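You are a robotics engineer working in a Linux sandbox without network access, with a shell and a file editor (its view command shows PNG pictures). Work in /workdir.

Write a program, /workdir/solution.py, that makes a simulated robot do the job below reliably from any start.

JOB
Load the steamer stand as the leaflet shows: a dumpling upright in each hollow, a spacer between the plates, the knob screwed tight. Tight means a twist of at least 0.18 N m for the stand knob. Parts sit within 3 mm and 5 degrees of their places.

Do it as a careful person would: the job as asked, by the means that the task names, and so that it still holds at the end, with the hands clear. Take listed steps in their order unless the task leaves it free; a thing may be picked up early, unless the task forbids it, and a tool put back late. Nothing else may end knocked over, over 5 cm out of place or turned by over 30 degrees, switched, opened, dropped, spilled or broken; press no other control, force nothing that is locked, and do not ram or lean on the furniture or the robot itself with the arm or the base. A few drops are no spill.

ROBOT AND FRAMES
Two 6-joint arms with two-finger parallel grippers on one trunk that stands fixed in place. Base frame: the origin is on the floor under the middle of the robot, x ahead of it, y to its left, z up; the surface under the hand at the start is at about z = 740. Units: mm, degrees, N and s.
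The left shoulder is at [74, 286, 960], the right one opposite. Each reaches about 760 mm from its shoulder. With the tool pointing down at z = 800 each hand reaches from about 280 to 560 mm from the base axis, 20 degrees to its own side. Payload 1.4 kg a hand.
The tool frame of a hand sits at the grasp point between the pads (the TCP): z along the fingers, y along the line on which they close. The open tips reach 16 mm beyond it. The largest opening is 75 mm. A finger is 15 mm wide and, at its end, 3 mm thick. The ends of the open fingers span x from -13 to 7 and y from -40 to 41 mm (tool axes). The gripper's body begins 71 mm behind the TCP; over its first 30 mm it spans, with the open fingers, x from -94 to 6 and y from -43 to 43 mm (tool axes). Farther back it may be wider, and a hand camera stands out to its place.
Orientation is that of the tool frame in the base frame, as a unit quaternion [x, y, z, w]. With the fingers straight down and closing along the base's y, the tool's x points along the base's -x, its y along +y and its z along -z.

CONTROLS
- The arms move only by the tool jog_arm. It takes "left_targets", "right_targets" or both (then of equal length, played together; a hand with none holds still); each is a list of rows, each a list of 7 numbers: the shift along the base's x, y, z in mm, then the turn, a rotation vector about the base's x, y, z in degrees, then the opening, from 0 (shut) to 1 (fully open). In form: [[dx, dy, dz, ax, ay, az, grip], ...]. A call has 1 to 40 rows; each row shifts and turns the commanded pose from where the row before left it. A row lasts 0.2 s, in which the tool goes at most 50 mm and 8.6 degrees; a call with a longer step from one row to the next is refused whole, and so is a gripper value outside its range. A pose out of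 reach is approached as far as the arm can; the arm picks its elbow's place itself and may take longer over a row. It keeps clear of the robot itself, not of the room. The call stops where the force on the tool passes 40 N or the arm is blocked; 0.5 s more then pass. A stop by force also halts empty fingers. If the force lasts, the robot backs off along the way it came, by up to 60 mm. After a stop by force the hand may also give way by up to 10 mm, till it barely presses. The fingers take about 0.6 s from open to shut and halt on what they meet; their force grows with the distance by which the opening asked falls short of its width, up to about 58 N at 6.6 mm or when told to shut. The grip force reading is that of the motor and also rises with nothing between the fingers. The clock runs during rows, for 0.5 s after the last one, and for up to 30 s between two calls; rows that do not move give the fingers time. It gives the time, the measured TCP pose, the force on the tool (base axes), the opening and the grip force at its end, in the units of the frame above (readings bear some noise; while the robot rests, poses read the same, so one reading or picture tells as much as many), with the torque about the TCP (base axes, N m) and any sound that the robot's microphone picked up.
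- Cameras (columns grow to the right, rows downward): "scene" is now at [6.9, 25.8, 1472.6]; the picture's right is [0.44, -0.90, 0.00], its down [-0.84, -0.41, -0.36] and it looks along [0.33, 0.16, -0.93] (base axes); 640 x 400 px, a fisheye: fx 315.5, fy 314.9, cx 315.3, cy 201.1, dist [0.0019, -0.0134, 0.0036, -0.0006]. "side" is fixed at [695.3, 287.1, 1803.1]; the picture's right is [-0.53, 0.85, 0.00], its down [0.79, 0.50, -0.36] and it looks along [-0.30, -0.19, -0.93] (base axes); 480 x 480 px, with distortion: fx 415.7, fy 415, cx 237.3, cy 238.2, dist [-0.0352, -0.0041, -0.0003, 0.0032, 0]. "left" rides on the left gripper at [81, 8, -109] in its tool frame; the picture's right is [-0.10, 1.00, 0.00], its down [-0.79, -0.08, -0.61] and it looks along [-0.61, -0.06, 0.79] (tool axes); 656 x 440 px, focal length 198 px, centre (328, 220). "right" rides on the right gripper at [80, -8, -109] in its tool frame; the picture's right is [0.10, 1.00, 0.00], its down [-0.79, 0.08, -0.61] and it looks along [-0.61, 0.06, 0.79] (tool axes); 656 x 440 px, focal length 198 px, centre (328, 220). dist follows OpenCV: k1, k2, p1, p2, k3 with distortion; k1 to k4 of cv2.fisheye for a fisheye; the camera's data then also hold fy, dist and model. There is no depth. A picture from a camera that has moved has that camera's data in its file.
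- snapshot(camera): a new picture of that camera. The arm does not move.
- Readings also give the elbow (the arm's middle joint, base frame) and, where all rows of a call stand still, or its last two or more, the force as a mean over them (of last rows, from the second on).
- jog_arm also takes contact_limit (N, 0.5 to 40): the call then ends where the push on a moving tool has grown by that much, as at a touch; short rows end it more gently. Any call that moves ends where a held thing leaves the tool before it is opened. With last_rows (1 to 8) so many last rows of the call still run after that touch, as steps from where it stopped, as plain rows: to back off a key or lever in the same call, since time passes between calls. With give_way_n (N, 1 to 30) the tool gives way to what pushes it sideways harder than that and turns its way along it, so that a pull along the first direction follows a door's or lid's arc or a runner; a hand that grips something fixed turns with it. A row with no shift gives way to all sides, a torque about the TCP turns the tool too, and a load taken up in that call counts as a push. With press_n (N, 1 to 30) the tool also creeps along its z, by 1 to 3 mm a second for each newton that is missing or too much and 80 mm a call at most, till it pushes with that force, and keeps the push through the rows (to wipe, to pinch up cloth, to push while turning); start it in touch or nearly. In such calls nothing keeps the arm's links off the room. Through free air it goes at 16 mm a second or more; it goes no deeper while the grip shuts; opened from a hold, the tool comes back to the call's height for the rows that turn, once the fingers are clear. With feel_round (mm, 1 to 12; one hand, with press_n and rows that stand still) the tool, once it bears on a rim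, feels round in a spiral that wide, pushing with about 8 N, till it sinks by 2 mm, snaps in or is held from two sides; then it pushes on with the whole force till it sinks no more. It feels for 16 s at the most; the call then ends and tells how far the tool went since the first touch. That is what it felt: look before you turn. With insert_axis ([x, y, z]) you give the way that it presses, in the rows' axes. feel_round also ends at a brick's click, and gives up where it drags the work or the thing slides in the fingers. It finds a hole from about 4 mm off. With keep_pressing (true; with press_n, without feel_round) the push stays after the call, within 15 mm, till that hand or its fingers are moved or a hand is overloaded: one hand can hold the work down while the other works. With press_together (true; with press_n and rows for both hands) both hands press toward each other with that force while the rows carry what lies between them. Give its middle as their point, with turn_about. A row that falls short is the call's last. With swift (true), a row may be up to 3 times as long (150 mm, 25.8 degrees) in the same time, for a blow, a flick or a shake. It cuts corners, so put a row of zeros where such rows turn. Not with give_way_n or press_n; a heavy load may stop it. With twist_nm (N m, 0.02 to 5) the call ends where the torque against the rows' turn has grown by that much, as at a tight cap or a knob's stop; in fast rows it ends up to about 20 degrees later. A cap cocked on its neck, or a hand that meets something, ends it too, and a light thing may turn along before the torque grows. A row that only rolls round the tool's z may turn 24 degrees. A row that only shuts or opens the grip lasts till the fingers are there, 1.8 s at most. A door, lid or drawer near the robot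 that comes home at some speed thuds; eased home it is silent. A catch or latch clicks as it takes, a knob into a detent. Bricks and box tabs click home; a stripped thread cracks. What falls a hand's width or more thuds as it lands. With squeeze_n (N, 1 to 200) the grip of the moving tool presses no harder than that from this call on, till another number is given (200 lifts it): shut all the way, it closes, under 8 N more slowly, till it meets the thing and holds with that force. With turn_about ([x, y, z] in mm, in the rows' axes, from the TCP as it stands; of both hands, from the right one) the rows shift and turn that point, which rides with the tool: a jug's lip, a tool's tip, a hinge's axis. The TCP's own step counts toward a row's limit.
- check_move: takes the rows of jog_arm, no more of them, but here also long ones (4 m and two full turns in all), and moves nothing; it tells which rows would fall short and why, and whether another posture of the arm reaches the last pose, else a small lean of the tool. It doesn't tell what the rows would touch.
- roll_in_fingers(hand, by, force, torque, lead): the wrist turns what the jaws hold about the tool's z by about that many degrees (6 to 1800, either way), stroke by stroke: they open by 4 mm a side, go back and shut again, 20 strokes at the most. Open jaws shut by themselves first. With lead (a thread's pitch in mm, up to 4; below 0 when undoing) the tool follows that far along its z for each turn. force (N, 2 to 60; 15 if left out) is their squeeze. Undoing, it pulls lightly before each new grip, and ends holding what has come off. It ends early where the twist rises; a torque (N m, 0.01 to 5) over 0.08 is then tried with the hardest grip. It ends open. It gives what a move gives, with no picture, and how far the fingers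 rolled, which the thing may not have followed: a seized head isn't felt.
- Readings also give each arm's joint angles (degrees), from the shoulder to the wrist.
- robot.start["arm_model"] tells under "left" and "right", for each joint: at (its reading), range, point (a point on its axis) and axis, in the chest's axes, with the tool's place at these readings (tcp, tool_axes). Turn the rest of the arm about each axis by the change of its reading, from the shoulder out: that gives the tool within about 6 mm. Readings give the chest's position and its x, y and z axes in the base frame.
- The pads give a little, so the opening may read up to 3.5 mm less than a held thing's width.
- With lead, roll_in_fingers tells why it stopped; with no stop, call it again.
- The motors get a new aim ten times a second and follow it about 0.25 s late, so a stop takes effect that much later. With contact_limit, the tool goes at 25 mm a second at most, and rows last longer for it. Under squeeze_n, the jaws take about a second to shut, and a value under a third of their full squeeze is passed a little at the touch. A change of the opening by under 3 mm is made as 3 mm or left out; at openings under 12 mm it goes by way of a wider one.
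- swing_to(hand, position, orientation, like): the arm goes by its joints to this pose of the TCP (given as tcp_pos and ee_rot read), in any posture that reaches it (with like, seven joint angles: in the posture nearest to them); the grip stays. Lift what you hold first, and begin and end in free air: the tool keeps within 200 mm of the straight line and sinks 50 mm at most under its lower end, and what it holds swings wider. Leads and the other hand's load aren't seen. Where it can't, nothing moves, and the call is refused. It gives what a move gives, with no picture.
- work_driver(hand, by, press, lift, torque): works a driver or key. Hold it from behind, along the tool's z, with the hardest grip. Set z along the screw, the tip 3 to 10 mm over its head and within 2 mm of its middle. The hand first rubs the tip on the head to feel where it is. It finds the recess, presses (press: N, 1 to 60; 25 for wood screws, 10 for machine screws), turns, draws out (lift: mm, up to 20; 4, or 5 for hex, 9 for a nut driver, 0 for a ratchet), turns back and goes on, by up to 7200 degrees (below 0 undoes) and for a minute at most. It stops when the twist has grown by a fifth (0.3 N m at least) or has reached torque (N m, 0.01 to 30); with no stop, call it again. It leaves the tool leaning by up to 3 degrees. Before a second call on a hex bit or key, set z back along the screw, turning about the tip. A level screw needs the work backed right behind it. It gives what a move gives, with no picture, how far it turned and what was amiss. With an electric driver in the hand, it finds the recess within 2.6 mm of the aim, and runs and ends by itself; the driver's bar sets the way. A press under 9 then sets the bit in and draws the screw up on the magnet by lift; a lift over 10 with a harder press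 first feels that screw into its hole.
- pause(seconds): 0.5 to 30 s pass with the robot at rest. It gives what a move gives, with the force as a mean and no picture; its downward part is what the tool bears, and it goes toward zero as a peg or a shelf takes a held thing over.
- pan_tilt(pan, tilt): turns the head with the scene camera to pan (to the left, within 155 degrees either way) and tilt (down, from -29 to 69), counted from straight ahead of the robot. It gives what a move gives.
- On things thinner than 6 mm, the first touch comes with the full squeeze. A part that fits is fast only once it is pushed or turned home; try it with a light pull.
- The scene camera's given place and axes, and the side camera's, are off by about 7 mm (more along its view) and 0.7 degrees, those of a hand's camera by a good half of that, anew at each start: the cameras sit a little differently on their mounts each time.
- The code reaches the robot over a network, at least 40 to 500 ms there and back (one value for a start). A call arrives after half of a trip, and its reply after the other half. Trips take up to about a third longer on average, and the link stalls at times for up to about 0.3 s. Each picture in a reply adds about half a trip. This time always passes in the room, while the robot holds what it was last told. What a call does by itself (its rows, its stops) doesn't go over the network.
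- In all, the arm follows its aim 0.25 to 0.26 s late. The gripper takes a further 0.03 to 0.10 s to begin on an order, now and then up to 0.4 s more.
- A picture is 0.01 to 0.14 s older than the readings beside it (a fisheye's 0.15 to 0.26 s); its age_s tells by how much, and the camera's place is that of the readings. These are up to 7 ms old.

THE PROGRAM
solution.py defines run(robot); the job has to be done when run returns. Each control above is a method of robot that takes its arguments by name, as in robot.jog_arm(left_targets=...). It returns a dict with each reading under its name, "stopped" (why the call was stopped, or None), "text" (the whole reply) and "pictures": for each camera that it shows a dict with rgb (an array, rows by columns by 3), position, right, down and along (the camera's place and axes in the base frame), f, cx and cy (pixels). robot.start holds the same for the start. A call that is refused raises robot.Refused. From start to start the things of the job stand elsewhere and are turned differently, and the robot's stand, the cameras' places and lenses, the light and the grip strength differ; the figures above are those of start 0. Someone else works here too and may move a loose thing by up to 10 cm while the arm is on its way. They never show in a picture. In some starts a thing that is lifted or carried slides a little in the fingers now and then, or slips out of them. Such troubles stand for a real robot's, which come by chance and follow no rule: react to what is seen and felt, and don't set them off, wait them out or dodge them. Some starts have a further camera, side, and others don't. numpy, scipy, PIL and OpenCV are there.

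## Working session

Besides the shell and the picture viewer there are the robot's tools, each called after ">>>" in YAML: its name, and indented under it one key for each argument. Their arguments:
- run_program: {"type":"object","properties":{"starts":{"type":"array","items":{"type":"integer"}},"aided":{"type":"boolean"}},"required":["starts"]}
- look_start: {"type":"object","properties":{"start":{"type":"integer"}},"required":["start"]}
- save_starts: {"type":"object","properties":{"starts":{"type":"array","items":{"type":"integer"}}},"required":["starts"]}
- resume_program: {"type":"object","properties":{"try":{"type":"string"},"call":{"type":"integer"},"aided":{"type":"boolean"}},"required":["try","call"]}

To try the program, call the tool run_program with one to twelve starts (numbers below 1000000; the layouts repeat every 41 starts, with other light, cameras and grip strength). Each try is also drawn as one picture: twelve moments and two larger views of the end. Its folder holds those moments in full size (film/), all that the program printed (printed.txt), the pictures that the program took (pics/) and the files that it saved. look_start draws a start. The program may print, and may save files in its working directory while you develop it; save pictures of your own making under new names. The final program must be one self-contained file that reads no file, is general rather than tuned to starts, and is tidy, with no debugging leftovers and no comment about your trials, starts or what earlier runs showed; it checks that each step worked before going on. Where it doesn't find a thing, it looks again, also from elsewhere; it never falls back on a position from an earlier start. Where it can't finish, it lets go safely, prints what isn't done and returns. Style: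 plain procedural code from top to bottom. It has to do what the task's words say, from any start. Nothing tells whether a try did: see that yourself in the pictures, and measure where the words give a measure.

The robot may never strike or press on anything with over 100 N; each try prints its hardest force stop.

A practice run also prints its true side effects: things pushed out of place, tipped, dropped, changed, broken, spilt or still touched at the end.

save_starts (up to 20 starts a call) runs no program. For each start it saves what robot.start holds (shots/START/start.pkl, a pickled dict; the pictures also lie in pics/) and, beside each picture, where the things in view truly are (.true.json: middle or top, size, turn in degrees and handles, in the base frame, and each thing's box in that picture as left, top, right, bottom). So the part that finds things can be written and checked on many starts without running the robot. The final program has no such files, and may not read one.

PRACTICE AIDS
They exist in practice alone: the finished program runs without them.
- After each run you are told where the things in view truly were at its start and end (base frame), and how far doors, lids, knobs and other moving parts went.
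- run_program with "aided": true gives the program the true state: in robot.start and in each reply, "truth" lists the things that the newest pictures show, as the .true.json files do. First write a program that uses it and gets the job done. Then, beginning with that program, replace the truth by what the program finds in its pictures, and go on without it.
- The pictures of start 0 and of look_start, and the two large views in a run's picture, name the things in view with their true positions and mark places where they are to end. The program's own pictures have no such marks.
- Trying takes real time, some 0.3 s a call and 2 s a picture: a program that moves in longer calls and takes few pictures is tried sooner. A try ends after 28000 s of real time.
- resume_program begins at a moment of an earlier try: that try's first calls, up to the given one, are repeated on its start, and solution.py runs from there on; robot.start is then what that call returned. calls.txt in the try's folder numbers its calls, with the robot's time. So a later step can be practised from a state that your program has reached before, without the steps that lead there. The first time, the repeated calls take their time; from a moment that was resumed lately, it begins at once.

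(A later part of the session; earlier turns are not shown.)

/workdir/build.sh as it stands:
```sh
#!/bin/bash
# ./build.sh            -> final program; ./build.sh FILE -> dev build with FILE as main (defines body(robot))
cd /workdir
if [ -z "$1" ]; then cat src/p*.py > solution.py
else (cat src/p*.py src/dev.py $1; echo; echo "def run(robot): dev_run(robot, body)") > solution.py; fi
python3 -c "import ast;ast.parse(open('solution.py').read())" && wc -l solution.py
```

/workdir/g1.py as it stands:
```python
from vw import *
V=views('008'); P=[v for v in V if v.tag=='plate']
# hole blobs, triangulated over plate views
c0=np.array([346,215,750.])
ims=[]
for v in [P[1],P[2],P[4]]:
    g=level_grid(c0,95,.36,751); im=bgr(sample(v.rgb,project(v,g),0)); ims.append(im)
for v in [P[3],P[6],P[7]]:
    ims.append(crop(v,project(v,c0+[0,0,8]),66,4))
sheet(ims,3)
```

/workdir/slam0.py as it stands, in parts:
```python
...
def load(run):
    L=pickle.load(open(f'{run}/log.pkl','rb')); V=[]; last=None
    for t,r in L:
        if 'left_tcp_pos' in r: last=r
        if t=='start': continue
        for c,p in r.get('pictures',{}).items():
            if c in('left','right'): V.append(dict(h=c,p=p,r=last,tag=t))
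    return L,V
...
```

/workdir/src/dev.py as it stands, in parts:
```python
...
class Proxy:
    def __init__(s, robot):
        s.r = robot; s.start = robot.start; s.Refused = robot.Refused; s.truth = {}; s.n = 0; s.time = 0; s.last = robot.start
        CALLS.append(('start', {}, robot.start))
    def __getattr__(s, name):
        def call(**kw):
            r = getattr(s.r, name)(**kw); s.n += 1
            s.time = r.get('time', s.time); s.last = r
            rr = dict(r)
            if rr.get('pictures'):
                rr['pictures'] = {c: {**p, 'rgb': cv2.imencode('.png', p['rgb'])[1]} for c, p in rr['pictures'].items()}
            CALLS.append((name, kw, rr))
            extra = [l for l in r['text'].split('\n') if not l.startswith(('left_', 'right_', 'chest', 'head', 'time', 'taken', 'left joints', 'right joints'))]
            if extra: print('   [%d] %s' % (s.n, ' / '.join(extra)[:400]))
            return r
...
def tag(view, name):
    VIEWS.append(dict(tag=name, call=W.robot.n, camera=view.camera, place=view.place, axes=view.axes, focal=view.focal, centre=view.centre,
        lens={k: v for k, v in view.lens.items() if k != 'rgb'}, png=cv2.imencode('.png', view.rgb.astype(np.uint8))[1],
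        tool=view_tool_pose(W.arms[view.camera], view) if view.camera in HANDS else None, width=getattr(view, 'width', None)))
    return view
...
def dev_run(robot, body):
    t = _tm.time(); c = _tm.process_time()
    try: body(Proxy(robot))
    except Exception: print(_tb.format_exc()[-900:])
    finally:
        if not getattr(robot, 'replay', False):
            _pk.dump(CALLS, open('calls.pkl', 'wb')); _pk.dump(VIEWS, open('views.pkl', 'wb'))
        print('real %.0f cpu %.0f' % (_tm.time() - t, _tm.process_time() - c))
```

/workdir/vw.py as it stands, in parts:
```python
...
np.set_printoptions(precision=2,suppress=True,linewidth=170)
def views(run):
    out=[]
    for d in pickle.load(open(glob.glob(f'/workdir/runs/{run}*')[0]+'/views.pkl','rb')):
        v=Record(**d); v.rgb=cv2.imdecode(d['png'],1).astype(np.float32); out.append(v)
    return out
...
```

View /workdir/v/a.png

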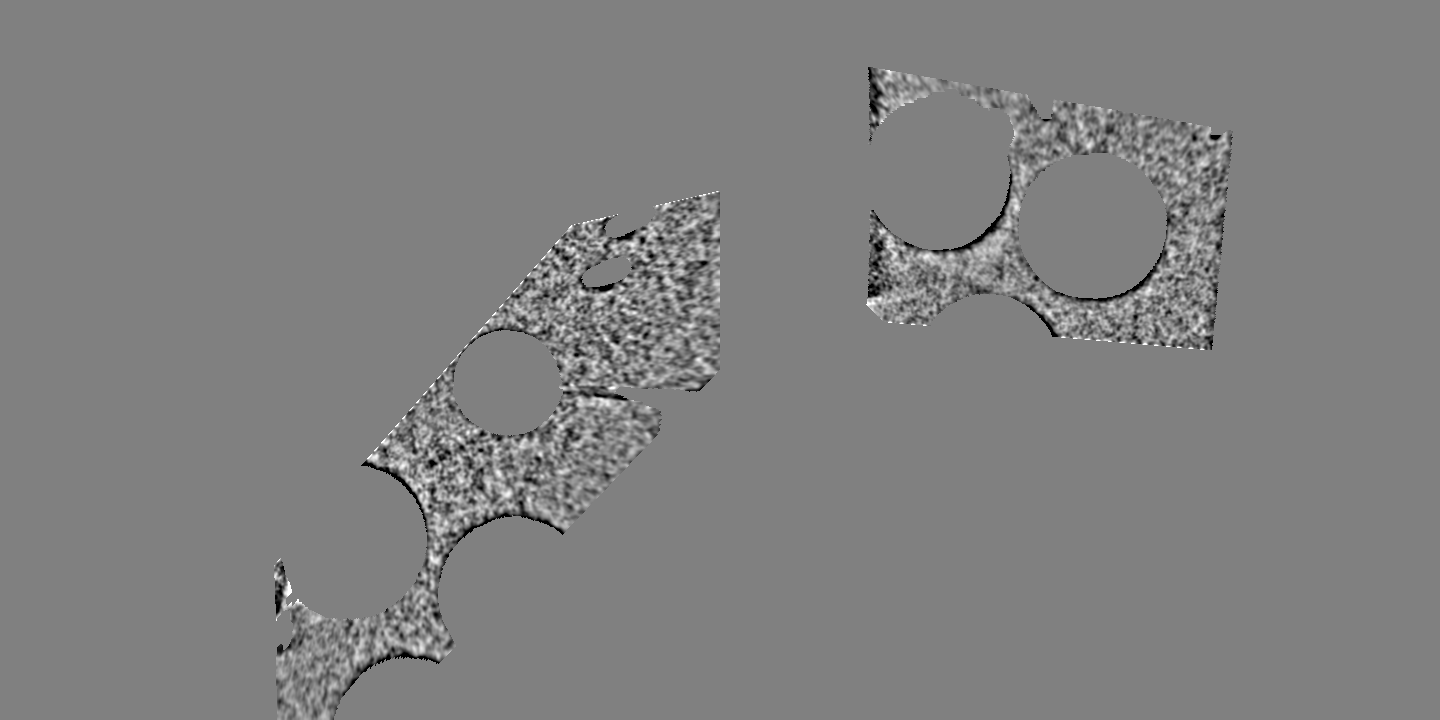

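```bash
cd /workdir; ls -la runs/008_start0 runs/006_start0 | head -30; ls runs/008_start0/pics | wc -l; ls runs/008_start0/pics | sed -n '9,16p'; python3 -c "
import pickle,cv2,numpy as np,glob
L=pickle.load(open('runs/006_start0/log.pkl','rb'))
p=[r['pictures']['left']['rgb'] for t,r in L if t=='c' and 'left' in r['pictures']][0]
f=sorted(glob.glob('runs/006_start0/pics/*left.png'))[1]; print(f,abs(cv2.imread(f)[...,::-1].astype(int)-p).max())"
```

```text
runs/006_start0:
total 78040
drwxr-xr-x  4 agent agent     4096 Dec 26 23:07 .
drwxr-xr-x 10 agent agent     4096 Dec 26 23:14 ..
-rw-r--r--  1 agent agent     3029 Jan  1  1970 calls.txt
-rw-r--r--  1 agent agent 10176795 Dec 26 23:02 edges.pkl
drwxr-xr-x  2 agent agent     4096 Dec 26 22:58 film
-rw-r--r--  1 agent agent  1679633 Jan  1  1970 film.png
-rw-r--r--  1 agent agent 67657685 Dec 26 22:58 log.pkl
drwxr-xr-x  2 agent agent     4096 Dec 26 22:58 pics
-rw-r--r--  1 agent agent   359309 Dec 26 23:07 poses.pkl
-rw-r--r--  1 agent agent        0 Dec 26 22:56 printed.txt
-rw-r--r--  1 agent agent     5161 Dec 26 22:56 solution.py

runs/008_start0:
total 1768
drwxr-xr-x  4 agent agent    4096 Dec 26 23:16 .
drwxr-xr-x 10 agent agent    4096 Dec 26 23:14 ..
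-rw-r--r--  1 agent agent    3739 Jan  1  1970 calls.txt
drwxr-xr-x  2 agent agent    4096 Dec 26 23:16 film
-rw-r--r--  1 agent agent 1748868 Jan  1  1970 film.png
drwxr-xr-x  2 agent agent    4096 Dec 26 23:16 pics
-rw-r--r--  1 agent agent    3653 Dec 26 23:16 printed.txt
-rw-r--r--  1 agent agent   32926 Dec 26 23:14 solution.py
108
006_left.json
006_left.png
008_left.json
008_left.png
011_left.json
011_left.png
013_left.json
013_left.png
runs/006_start0/pics/011_left.png 0
```

```bash
cd /workdir; python3 - <<'E'
s=open('src/dev.py').read()
s=s.replace("if not getattr(robot, 'replay', False):","if type(robot).__name__ != 'Replay':")
s=s.replace("{**p, 'rgb': cv2.imencode('.png', p['rgb'])[1]}","{**p, 'rgb': None}")
s=s.replace("png=cv2.imencode('.png', view.rgb.astype(np.uint8))[1],","shot=view.lens['shot'],")
s=s.replace("s.time = r.get('time', s.time); s.last = r","s.time = r.get('time', s.time); s.last = r\n            for p in (r.get('pictures') or {}).values(): p['shot'] = s.shots; s.shots += 1")
s=s.replace("s.n = 0;","s.n = 0; s.shots = 0;")
open('src/dev.py','w').write(s)
s=open('vw.py').read()
s=s.replace("""    for d in pickle.load(open(glob.glob(f'/workdir/runs/{run}*')[0]+'/views.pkl','rb')):
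        v=Record(**d); v.rgb=cv2.imdecode(d['png'],1).astype(np.float32); out.append(v)""","""    run=rundir(run); F=shots(run)
    for d in pickle.load(open(run+'/views.pkl','rb')):
        if want and not want(d['tag']): continue
        v=Record(**d); v.rgb=cv2.imread(F[d['shot']])[...,::-1].astype(np.float32); out.append(v)""")
s=s.replace("def views(run):","""def rundir(run): return glob.glob(f'/workdir/runs/{run}*')[0]
def shots(run): return [f for f in sorted(glob.glob(run+'/pics/*.png'),key=lambda f:int(f.split('/')[-1].split('_')[0])) if not f.split('/')[-1].startswith('000_')]
def calls(run): return pickle.load(open(rundir(run)+'/calls.pkl','rb'))
def views(run,want=None):""")
open('vw.py','w').write(s)
E
./build.sh ex1.py
```

```text
706 solution.py
```

>>> run_program:
  starts: [0]
  aided: true

```text
start 0: the program ran to its end; ended at 289 s after 216 calls; force stops 0; side effects: none; picture: runs/009_start0/film.png
truly, at the start (base frame, mm): steamer stand middle [475.0, 20.0, 824.0], turned 41.0 degrees; steamer plate middle [346.0, 215.0, 754.0], turned -90.0 degrees; rice dumpling middle [315.0, -153.0, 764.0], turned -86.0 degrees; rice dumpling middle [319.0, -221.0, 764.0], turned -49.0 degrees; rice dumpling middle [324.0, -288.0, 764.0], turned -12.0 degrees; rice dumpling middle [328.0, -356.0, 764.0], turned 25.0 degrees; brass spacer middle [636.0, -52.0, 752.0], turned -112.0 degrees; steamer plate middle [382.0, 470.0, 754.0], turned -95.0 degrees; rice dumpling middle [382.0, -148.0, 764.0], turned -49.0 degrees; rice dumpling middle [387.0, -216.0, 764.0], turned -12.0 degrees; rice dumpling middle [392.0, -284.0, 764.0], turned 25.0 degrees; rice dumpling middle [396.0, -352.0, 764.0], turned 62.0 degrees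; brass spacer middle [605.0, -131.0, 752.0], turned -62.0 degrees; steamer plate middle [518.0, 315.0, 754.0], turned -50.0 degrees; rice dumpling middle [450.0, -144.0, 764.0], turned -12.0 degrees; rice dumpling middle [455.0, -211.0, 764.0], turned 25.0 degrees
truly, at the end (base frame, mm): steamer stand middle [475.0, 20.0, 824.0], turned 41.0 degrees; steamer plate middle [346.0, 215.0, 754.0], turned -90.0 degrees; rice dumpling middle [315.0, -153.0, 764.0], turned -86.0 degrees; rice dumpling middle [319.0, -221.0, 764.0], turned -49.0 degrees; rice dumpling middle [324.0, -288.0, 764.0], turned -12.0 degrees; rice dumpling middle [328.0, -356.0, 764.0], turned 25.0 degrees; brass spacer middle [636.0, -52.0, 752.0], turned -112.0 degrees; steamer plate middle [382.0, 470.0, 754.0], turned -95.0 degrees; rice dumpling middle [382.0, -148.0, 764.0], turned -49.0 degrees; rice dumpling middle [387.0, -216.0, 764.0], turned -12.0 degrees; rice dumpling middle [392.0, -284.0, 764.0], turned 25.0 degrees; rice dumpling middle [396.0, -352.0, 764.0], turned 62.0 degrees; brass spacer middle [605.0, -131.0, 752.0], turned -62.0 degrees; steamer plate middle [518.0, 315.0, 754.0], turned -50.0 degrees; rice dumpling middle [450.0, -144.0, 764.0], turned -12.0 degrees; rice dumpling middle [455.0, -211.0, 764.0], turned 25.0 degrees
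 err [-3.32  0.45 -3.42] settled 1.84 in 5 vision moved it [-0.07 -0.83 -0.13] drift [-0.16  0.15 -0.57]
[95 163s] up glide err [-1.25 -0.42 -3.61] settled 2.31 in 5 vision moved it [ 0.3   1.59 -0.3 ] drift [ 0.17  1.63 -0.69]
[102 170s] stand glide err [-2.44 -0.18 -2.24] settled 1.66 in 5 vision moved it [-0.33 -2.2   0.64] drift [-0.13 -0.48 -0.06]
[108 175s] stand glide err [-2.53  0.83 -2.62] settled 0.53 in 4 vision moved it [ 0.3   0.83 -0.23] drift [ 0.16  0.26 -0.25]
[115 182s] stand glide err [-2.49  0.76 -0.81] settled 0.31 in 5 vision moved it [-0.3  -0.74 -0.1 ] drift [-0.19 -0.36 -0.28]
[122 188s] stand glide err [-1.52 -2.21 -0.73] settled 1.46 in 5 vision moved it [ 0.46  0.45 -0.1 ] drift [ 0.22  0.14 -0.33]
[129 194s] stand glide err [-3.18  3.01 -2.84] settled 1.63 in 5 vision moved it [ 0.09 -0.07  0.09] drift [ 0.18  0.12 -0.19]
[136 202s] up glide err [-0.23 -0.94 -3.82] settled 0.25 in 5 vision moved it [-0.39 -0.06  0.22] drift [-0.19  0.06  0.03]
[141 211s] dump glide err [-0.87 -0.7  -1.43] settled 0.64 in 2 vision moved it [ 1.4   0.13 -0.02] drift [ 0.73 -0.05 -0.15]
[148 217s] dump glide err [-3.31 -1.69 -3.86] settled 0.63 in 5 vision moved it [0.59 0.13 0.44] drift [ 0.54 -0.16  0.08]
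[154 223s] dump glide err [-0.98 -1.01  0.6 ] settled 0.49 in 4 vision moved it [-0.72 -0.47 -1.17] drift [-0.05 -0.47 -0.95]
[161 230s] dump glide err [-1.97 -2.93 -1.17] settled 1.15 in 5 vision moved it [ 0.67  0.57 -0.51] drift [ 0.06 -0.07 -1.05]
[167 238s] dump glide err [-0.06  1.16 -2.6 ] settled 0.48 in 4 vision moved it [0.32 0.25 0.56] drift [ 0.21  0.15 -0.25]
[173 247s] up glide err [ 1.21  1.48 -0.22] settled 0.70 in 4 vision moved it [0.11 0.82 0.37] drift [0.31 0.75 0.04]
[180 254s] spacer glide err [ 1.91 -0.89  2.38] settled 1.65 in 5 vision moved it [-0.49 -1.16 -0.45] drift [-0.13 -0.23 -0.13]
[184 258s] spacer glide err [-3.84 -3.11 -8.43] settled 0.47 in 2 vision moved it [ 0.97  0.41 -0.07] drift [ 0.56  0.12 -0.31]
[187 262s] knob glide err [-0.02 -0.98 -0.97] settled 0.63 in 1 vision moved it [-0.12 -0.54  0.35] drift [ 0.39 -0.34 -0.  ]
[194 269s] knob glide err [-4.96  1.4  -8.19] settled 1.26 in 5 vision moved it [0.   0.24 0.48] drift [ 0.33 -0.04  0.2 ]
[201 276s] up glide err [ 0.75 -1.25 -3.35] settled 1.32 in 5 vision moved it [-0.49 -0.29 -0.49] drift [-0.14 -0.29 -0.27]
[208 282s] fingers glide err [-1.68 -1.07 -1.8 ] settled 0.69 in 5 vision moved it [0.61 0.23 0.48] drift [ 0.39 -0.05  0.23]
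real 117 cpu 35
```

```bash
cd /workdir; sed -i "s/'008'/'009'/" g1.py; python3 g1.py
```

```text
(no output)
```

View /workdir/v/a.png

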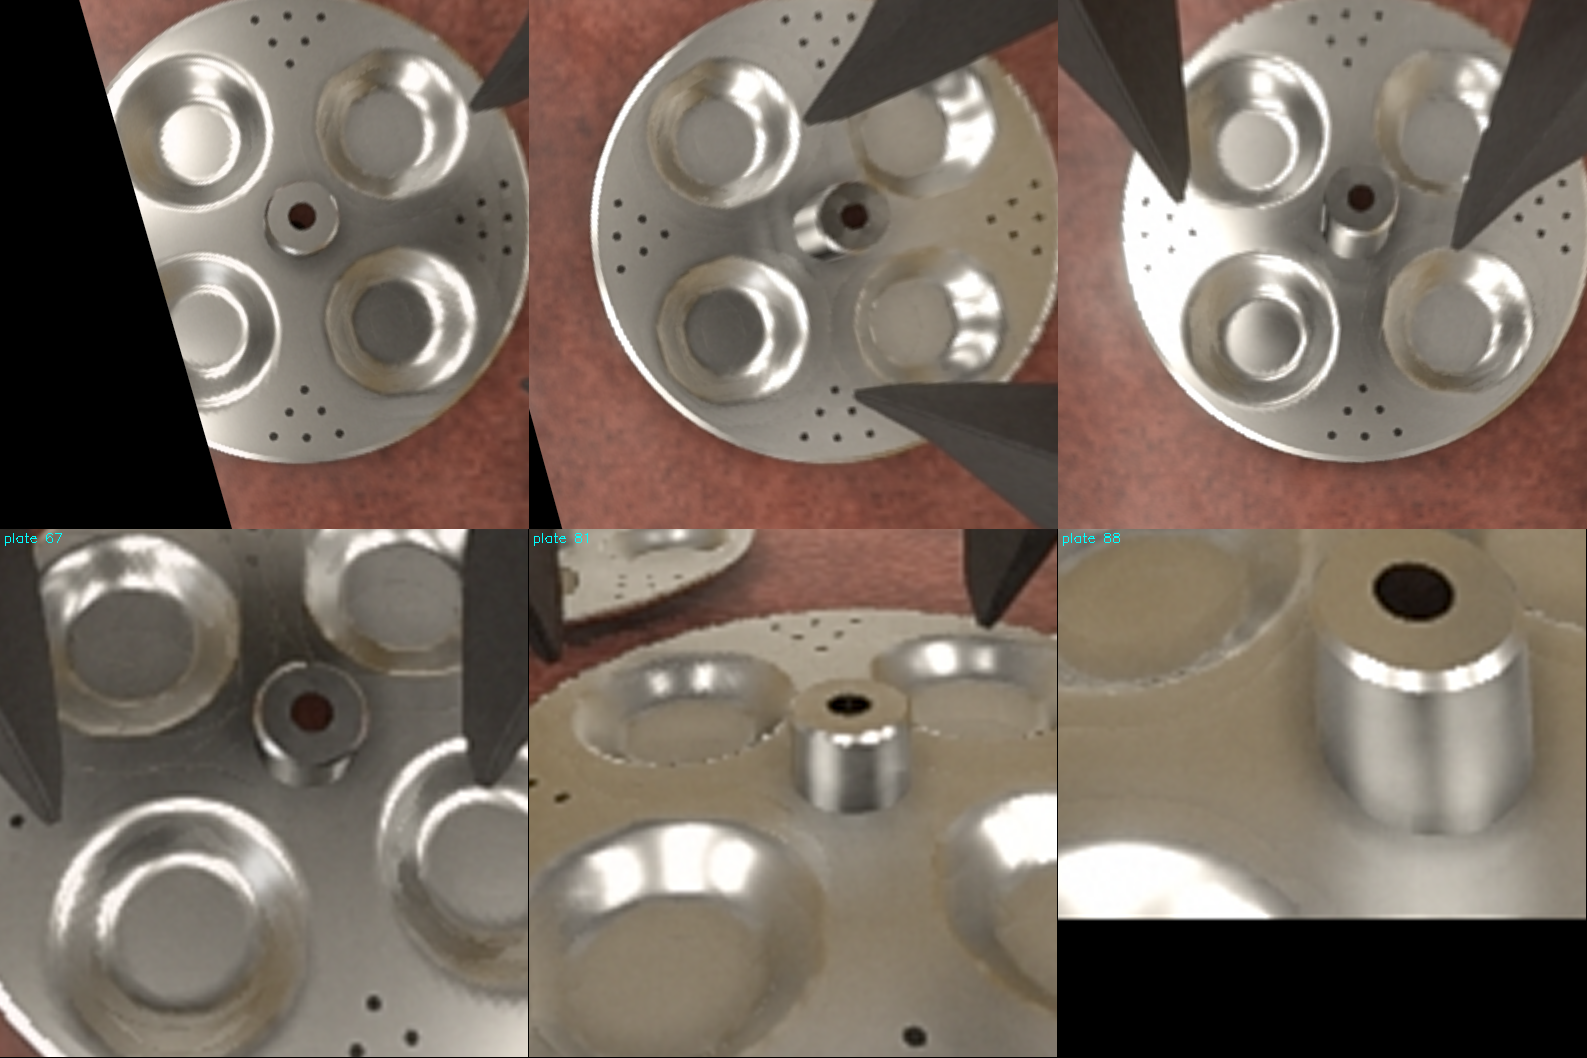

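```bash
cd /workdir && ls && cat build.sh && wc -l src/* && cat src/p1_kin.py
```

```text
aik.py
ba0.py
build.sh
devlib.py
ex1.py
fit0.py
fr0.py
g1.py
kin.py
lst.py
o0.txt
pics
runs
shots
show.py
slam0.py
solution.py
src
start0
t1.py
v
vw.py
#!/bin/bash
# ./build.sh            -> final program; ./build.sh FILE -> dev build with FILE as main (defines body(robot))
cd /workdir
if [ -z "$1" ]; then cat src/p*.py > solution.py
else (cat src/p*.py src/dev.py $1; echo; echo "def run(robot): dev_run(robot, body)") > solution.py; fi
python3 -c "import ast;ast.parse(open('solution.py').read())" && wc -l solution.py
   40 src/dev.py
  180 src/p1_kin.py
  161 src/p2_motion.py
  303 src/p3_calib.py
  684 total
"""Load the dumpling steamer: plate, four dumplings, spacer, ... and the knob on top.

The joint readings are several degrees off, so the program first calibrates both arms against the
mottled table top, and works in the table's frame from then on. Lengths are mm, angles degrees.
"""
from types import SimpleNamespace as Record

import cv2
import numpy as np
from scipy.optimize import least_squares
from scipy.spatial import cKDTree
from scipy.spatial.transform import Rotation

TABLE = 740.0
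UP = np.array([0.0, 0.0, 1.0])
HANDS = ("left", "right")
W = Record()  # everything that is known about the robot and the scene; filled in by run()


class Trouble(Exception):
    """A step did not work out."""


# ---------------------------------------------------------------- geometry

def turn(vector):
    """Rotation matrices for rotation vectors."""
    return Rotation.from_rotvec(np.radians(vector)).as_matrix()


def turn_of(matrix):
    """Rotation vectors for rotation matrices."""
    return np.degrees(Rotation.from_matrix(matrix).as_rotvec())


def about(axis, angle):
    """Rotation matrices about the x, y or z axis (0, 1, 2), for any array of angles."""
    angle = np.radians(angle)
    i, j = (axis + 1) % 3, (axis + 2) % 3
    m = np.zeros(np.shape(angle) + (3, 3))
    m[..., axis, axis] = 1
    m[..., i, i] = m[..., j, j] = np.cos(angle)
    m[..., j, i] = np.sin(angle)
    m[..., i, j] = -np.sin(angle)
    return m


def length(v):
    return np.linalg.norm(v, axis=-1)


def unit(v):
    return v / np.maximum(length(v), 1e-9)[..., None]


def wrap(angle, period=360.0):
    return (angle + period / 2) % period - period / 2


def bearing(v):
    return np.degrees(np.arctan2(v[..., 1], v[..., 0]))


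def toward(angle):
    """Level unit vectors for bearings."""
    return about(2, angle)[..., 0]


def at_height(p, z):
    return np.array([p[0], p[1], z], float)


def attitude(heading, tilt):
    """Tool axes with the jaws closing level and the fingers leaning by tilt toward heading."""
    return about(2, heading) @ about(1, -np.asarray(tilt, float)) @ np.diag([-1.0, 1.0, -1.0])


def upright(axis):
    """The smallest rotation that sets this axis vertical."""
    normal = np.cross(axis, UP)
    return turn(unit(normal) * np.degrees(np.arctan2(length(normal), axis[2])))


# ---------------------------------------------------------------- the arms' kinematics

JOINTS = [0, 1, 3, 4, 5, 6]  # the six real joints among the seven readings
LEVEL_TOOL = np.array([[0.0, 0, 1], [0, 1, 0], [-1, 0, 0]])
WRIST_TO_TCP = np.array([44.05, 0.0, 166.35])
SHOULDER_OUT, UPPER_ARM, FOREARM, ELBOW_DROP, WRIST_LINK = 20.0, 264.0, 245.0, 60.0, 74.0
FRICTION = np.array([0.22, 1.25, 0.75, 0.5, 0.62, 0.62])  # how far a joint trails its command

# Arm errors as (expected value, spread): joint zeros, sag per N m, play with the load, play with
# the motion, the camera's shift and turn on its mount, and the shift of the arm's foot.
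ERRORS = np.array([
    [0, 0, 0, 0, 0, 0], [2.5, 0.6, 1.0, 3.0, 1.5, 2.0],
    [0, 0.08, -0.06, 0.55, 0.1, 0], [0, 0.03, 0.06, 0.3, 0.3, 0],
    [0, 0, 0, 0.15, 0.05, 0], [0, 0, 0, 0.15, 0.08, 0.2],
    [-0.14, -0.07, -0.02, -0.03, -0.09, -0.05], [0.03, 0.03, 0.03, 0.03, 0.03, 0.03],
    [0, 0, 0, 0, 0, 0], [3.5, 3.5, 5.0, 0.35, 0.35, 0.35],
    [0, 0, 0, 0, 0, 0], [1.0, 1.0, 1.0, 0.1, 0.1, 0]]).reshape(6, 2, 6)
STAND_LEAN_SPREAD = np.array([1.0, 1.0, 6.0])  # the robot's lean about x and y, and its height


def forward(arm, q):
    """TCP, tool axes and the points elbow, wrist pitch and wrist centre for joint angles."""
    side = arm.side
    swing = about(2, -side * q[..., 0])
    fore = q[..., 1] + q[..., 2] - 90
    link = swing @ about(1, fore + q[..., 3])
    axes = link @ about(2, side * (q[..., 4] - 90)) @ about(0, -side * q[..., 5]) @ LEVEL_TOOL
    elbow = arm.foot + SHOULDER_OUT * swing[..., 0] + UPPER_ARM * (swing @ about(1, q[..., 1]))[..., 2]
    pitch = elbow + swing @ about(1, fore) @ np.array([FOREARM, 0, ELBOW_DROP])
    wrist = pitch + WRIST_LINK * link[..., 0]
    return wrist + axes @ WRIST_TO_TCP, axes, (elbow, pitch, wrist)


def inverse(arm, place, axes):
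    """Joint angles for a tool pose; the elbow's angle comes out negative where it is too far."""
    wrist = place - axes @ WRIST_TO_TCP - arm.foot
    swing = bearing(wrist)
    m = about(2, -swing) @ axes @ LEVEL_TOOL.T
    pitch = np.arctan2(-m[..., 2, 0], m[..., 0, 0])
    out = length(wrist[..., :2]) - SHOULDER_OUT - WRIST_LINK * np.cos(pitch)
    rise = wrist[..., 2] + WRIST_LINK * np.sin(pitch)
    fore = np.hypot(FOREARM, ELBOW_DROP)
    cosine = (out ** 2 + rise ** 2 - UPPER_ARM ** 2 - fore ** 2) / (2 * UPPER_ARM * fore)
    bend = np.arccos(np.clip(cosine, -1, 1))
    q2 = np.degrees(np.arctan2(out, rise) - np.arctan2(fore * np.sin(bend), UPPER_ARM + fore * np.cos(bend)))
    q3 = np.degrees(bend + np.arctan2(ELBOW_DROP, FOREARM))
    q4 = np.degrees(pitch) - q2 - q3 + 90
    q5 = 90 + arm.side * np.degrees(np.arcsin(np.clip(m[..., 1, 0], -1, 1)))
    q6 = -arm.side * np.degrees(np.arctan2(-m[..., 1, 2], m[..., 1, 1]))
    q3 = np.where(cosine > 1, -100 * (cosine - 1), q3)
    return np.stack([-arm.side * swing, q2, q3, q4, q5, q6], -1)


def gravity_torque(arm, q):
    """Rough torque of the arm's own weight about each joint, in N m."""
    place, axes, (elbow, pitch, wrist) = forward(arm, q)
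    swing = about(2, -arm.side * q[..., 0])
    shoulder = arm.foot + SHOULDER_OUT * swing[..., 0]
    across = swing[..., 1]
    masses = [(1.3, (shoulder + elbow) / 2), (1.0, (elbow + pitch) / 2), (0.45, wrist),
              (0.4, place + axes @ [-44, 0, -190]), (0.7, place + axes @ [-42, 0, -100])]
    pivots = [(shoulder, across), (elbow, across), (pitch, across),
              (wrist, arm.side * np.cross(unit(wrist - pitch), across)), (wrist, -arm.side * axes[..., 2])]
    torques = [np.zeros(q.shape[:-1])]
    for n, (point, axis) in enumerate(pivots):
        moment = sum(kg * np.cross(middle - point, -9.81e-3 * UP) for kg, middle in masses[n:])
        torques.append((moment * axis).sum(-1))
    return np.stack(torques, -1)


def joint_error(errors, torque, way):
    return errors[0] + errors[1] * torque + errors[2] * np.tanh(torque / 0.03) + errors[3] * way


def mounting(arm, errors, lean):
    """Rotation and shift that carry the arm's nominal frame into the table's."""
    rotation = turn(errors[5, 3:] + [lean[0], lean[1], 0])
    return rotation, arm.foot - rotation @ arm.foot + errors[5, :3] + [0, 0, lean[2] + np.radians(lean[0]) * arm.foot[1]]


def true_pose(arm, q, way=0.0):
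    """Where the tool really is at these motor angles, reached moving this way."""
    place, axes, _ = forward(arm, q + joint_error(arm.errors, gravity_torque(arm, q), way))
    rotation, shift = mounting(arm, arm.errors, W.lean)
    return place @ rotation.T + shift + arm.drift, rotation @ axes


def motor_angles(arm, place, axes, way=0.0):
    """Motor angles that really bring the tool to a pose."""
    rotation, shift = mounting(arm, arm.errors, W.lean)
    q = inverse(arm, (place - shift - arm.drift) @ rotation, rotation.T @ axes)
    return q - joint_error(arm.errors, gravity_torque(arm, q - arm.errors[0]), way)


def spare_angle(arm, q):
    """How far the joints are from the nearest end of their range; a stretched elbow counts as one."""
    return np.minimum(q - arm.low, arm.high - q).min(-1)
```

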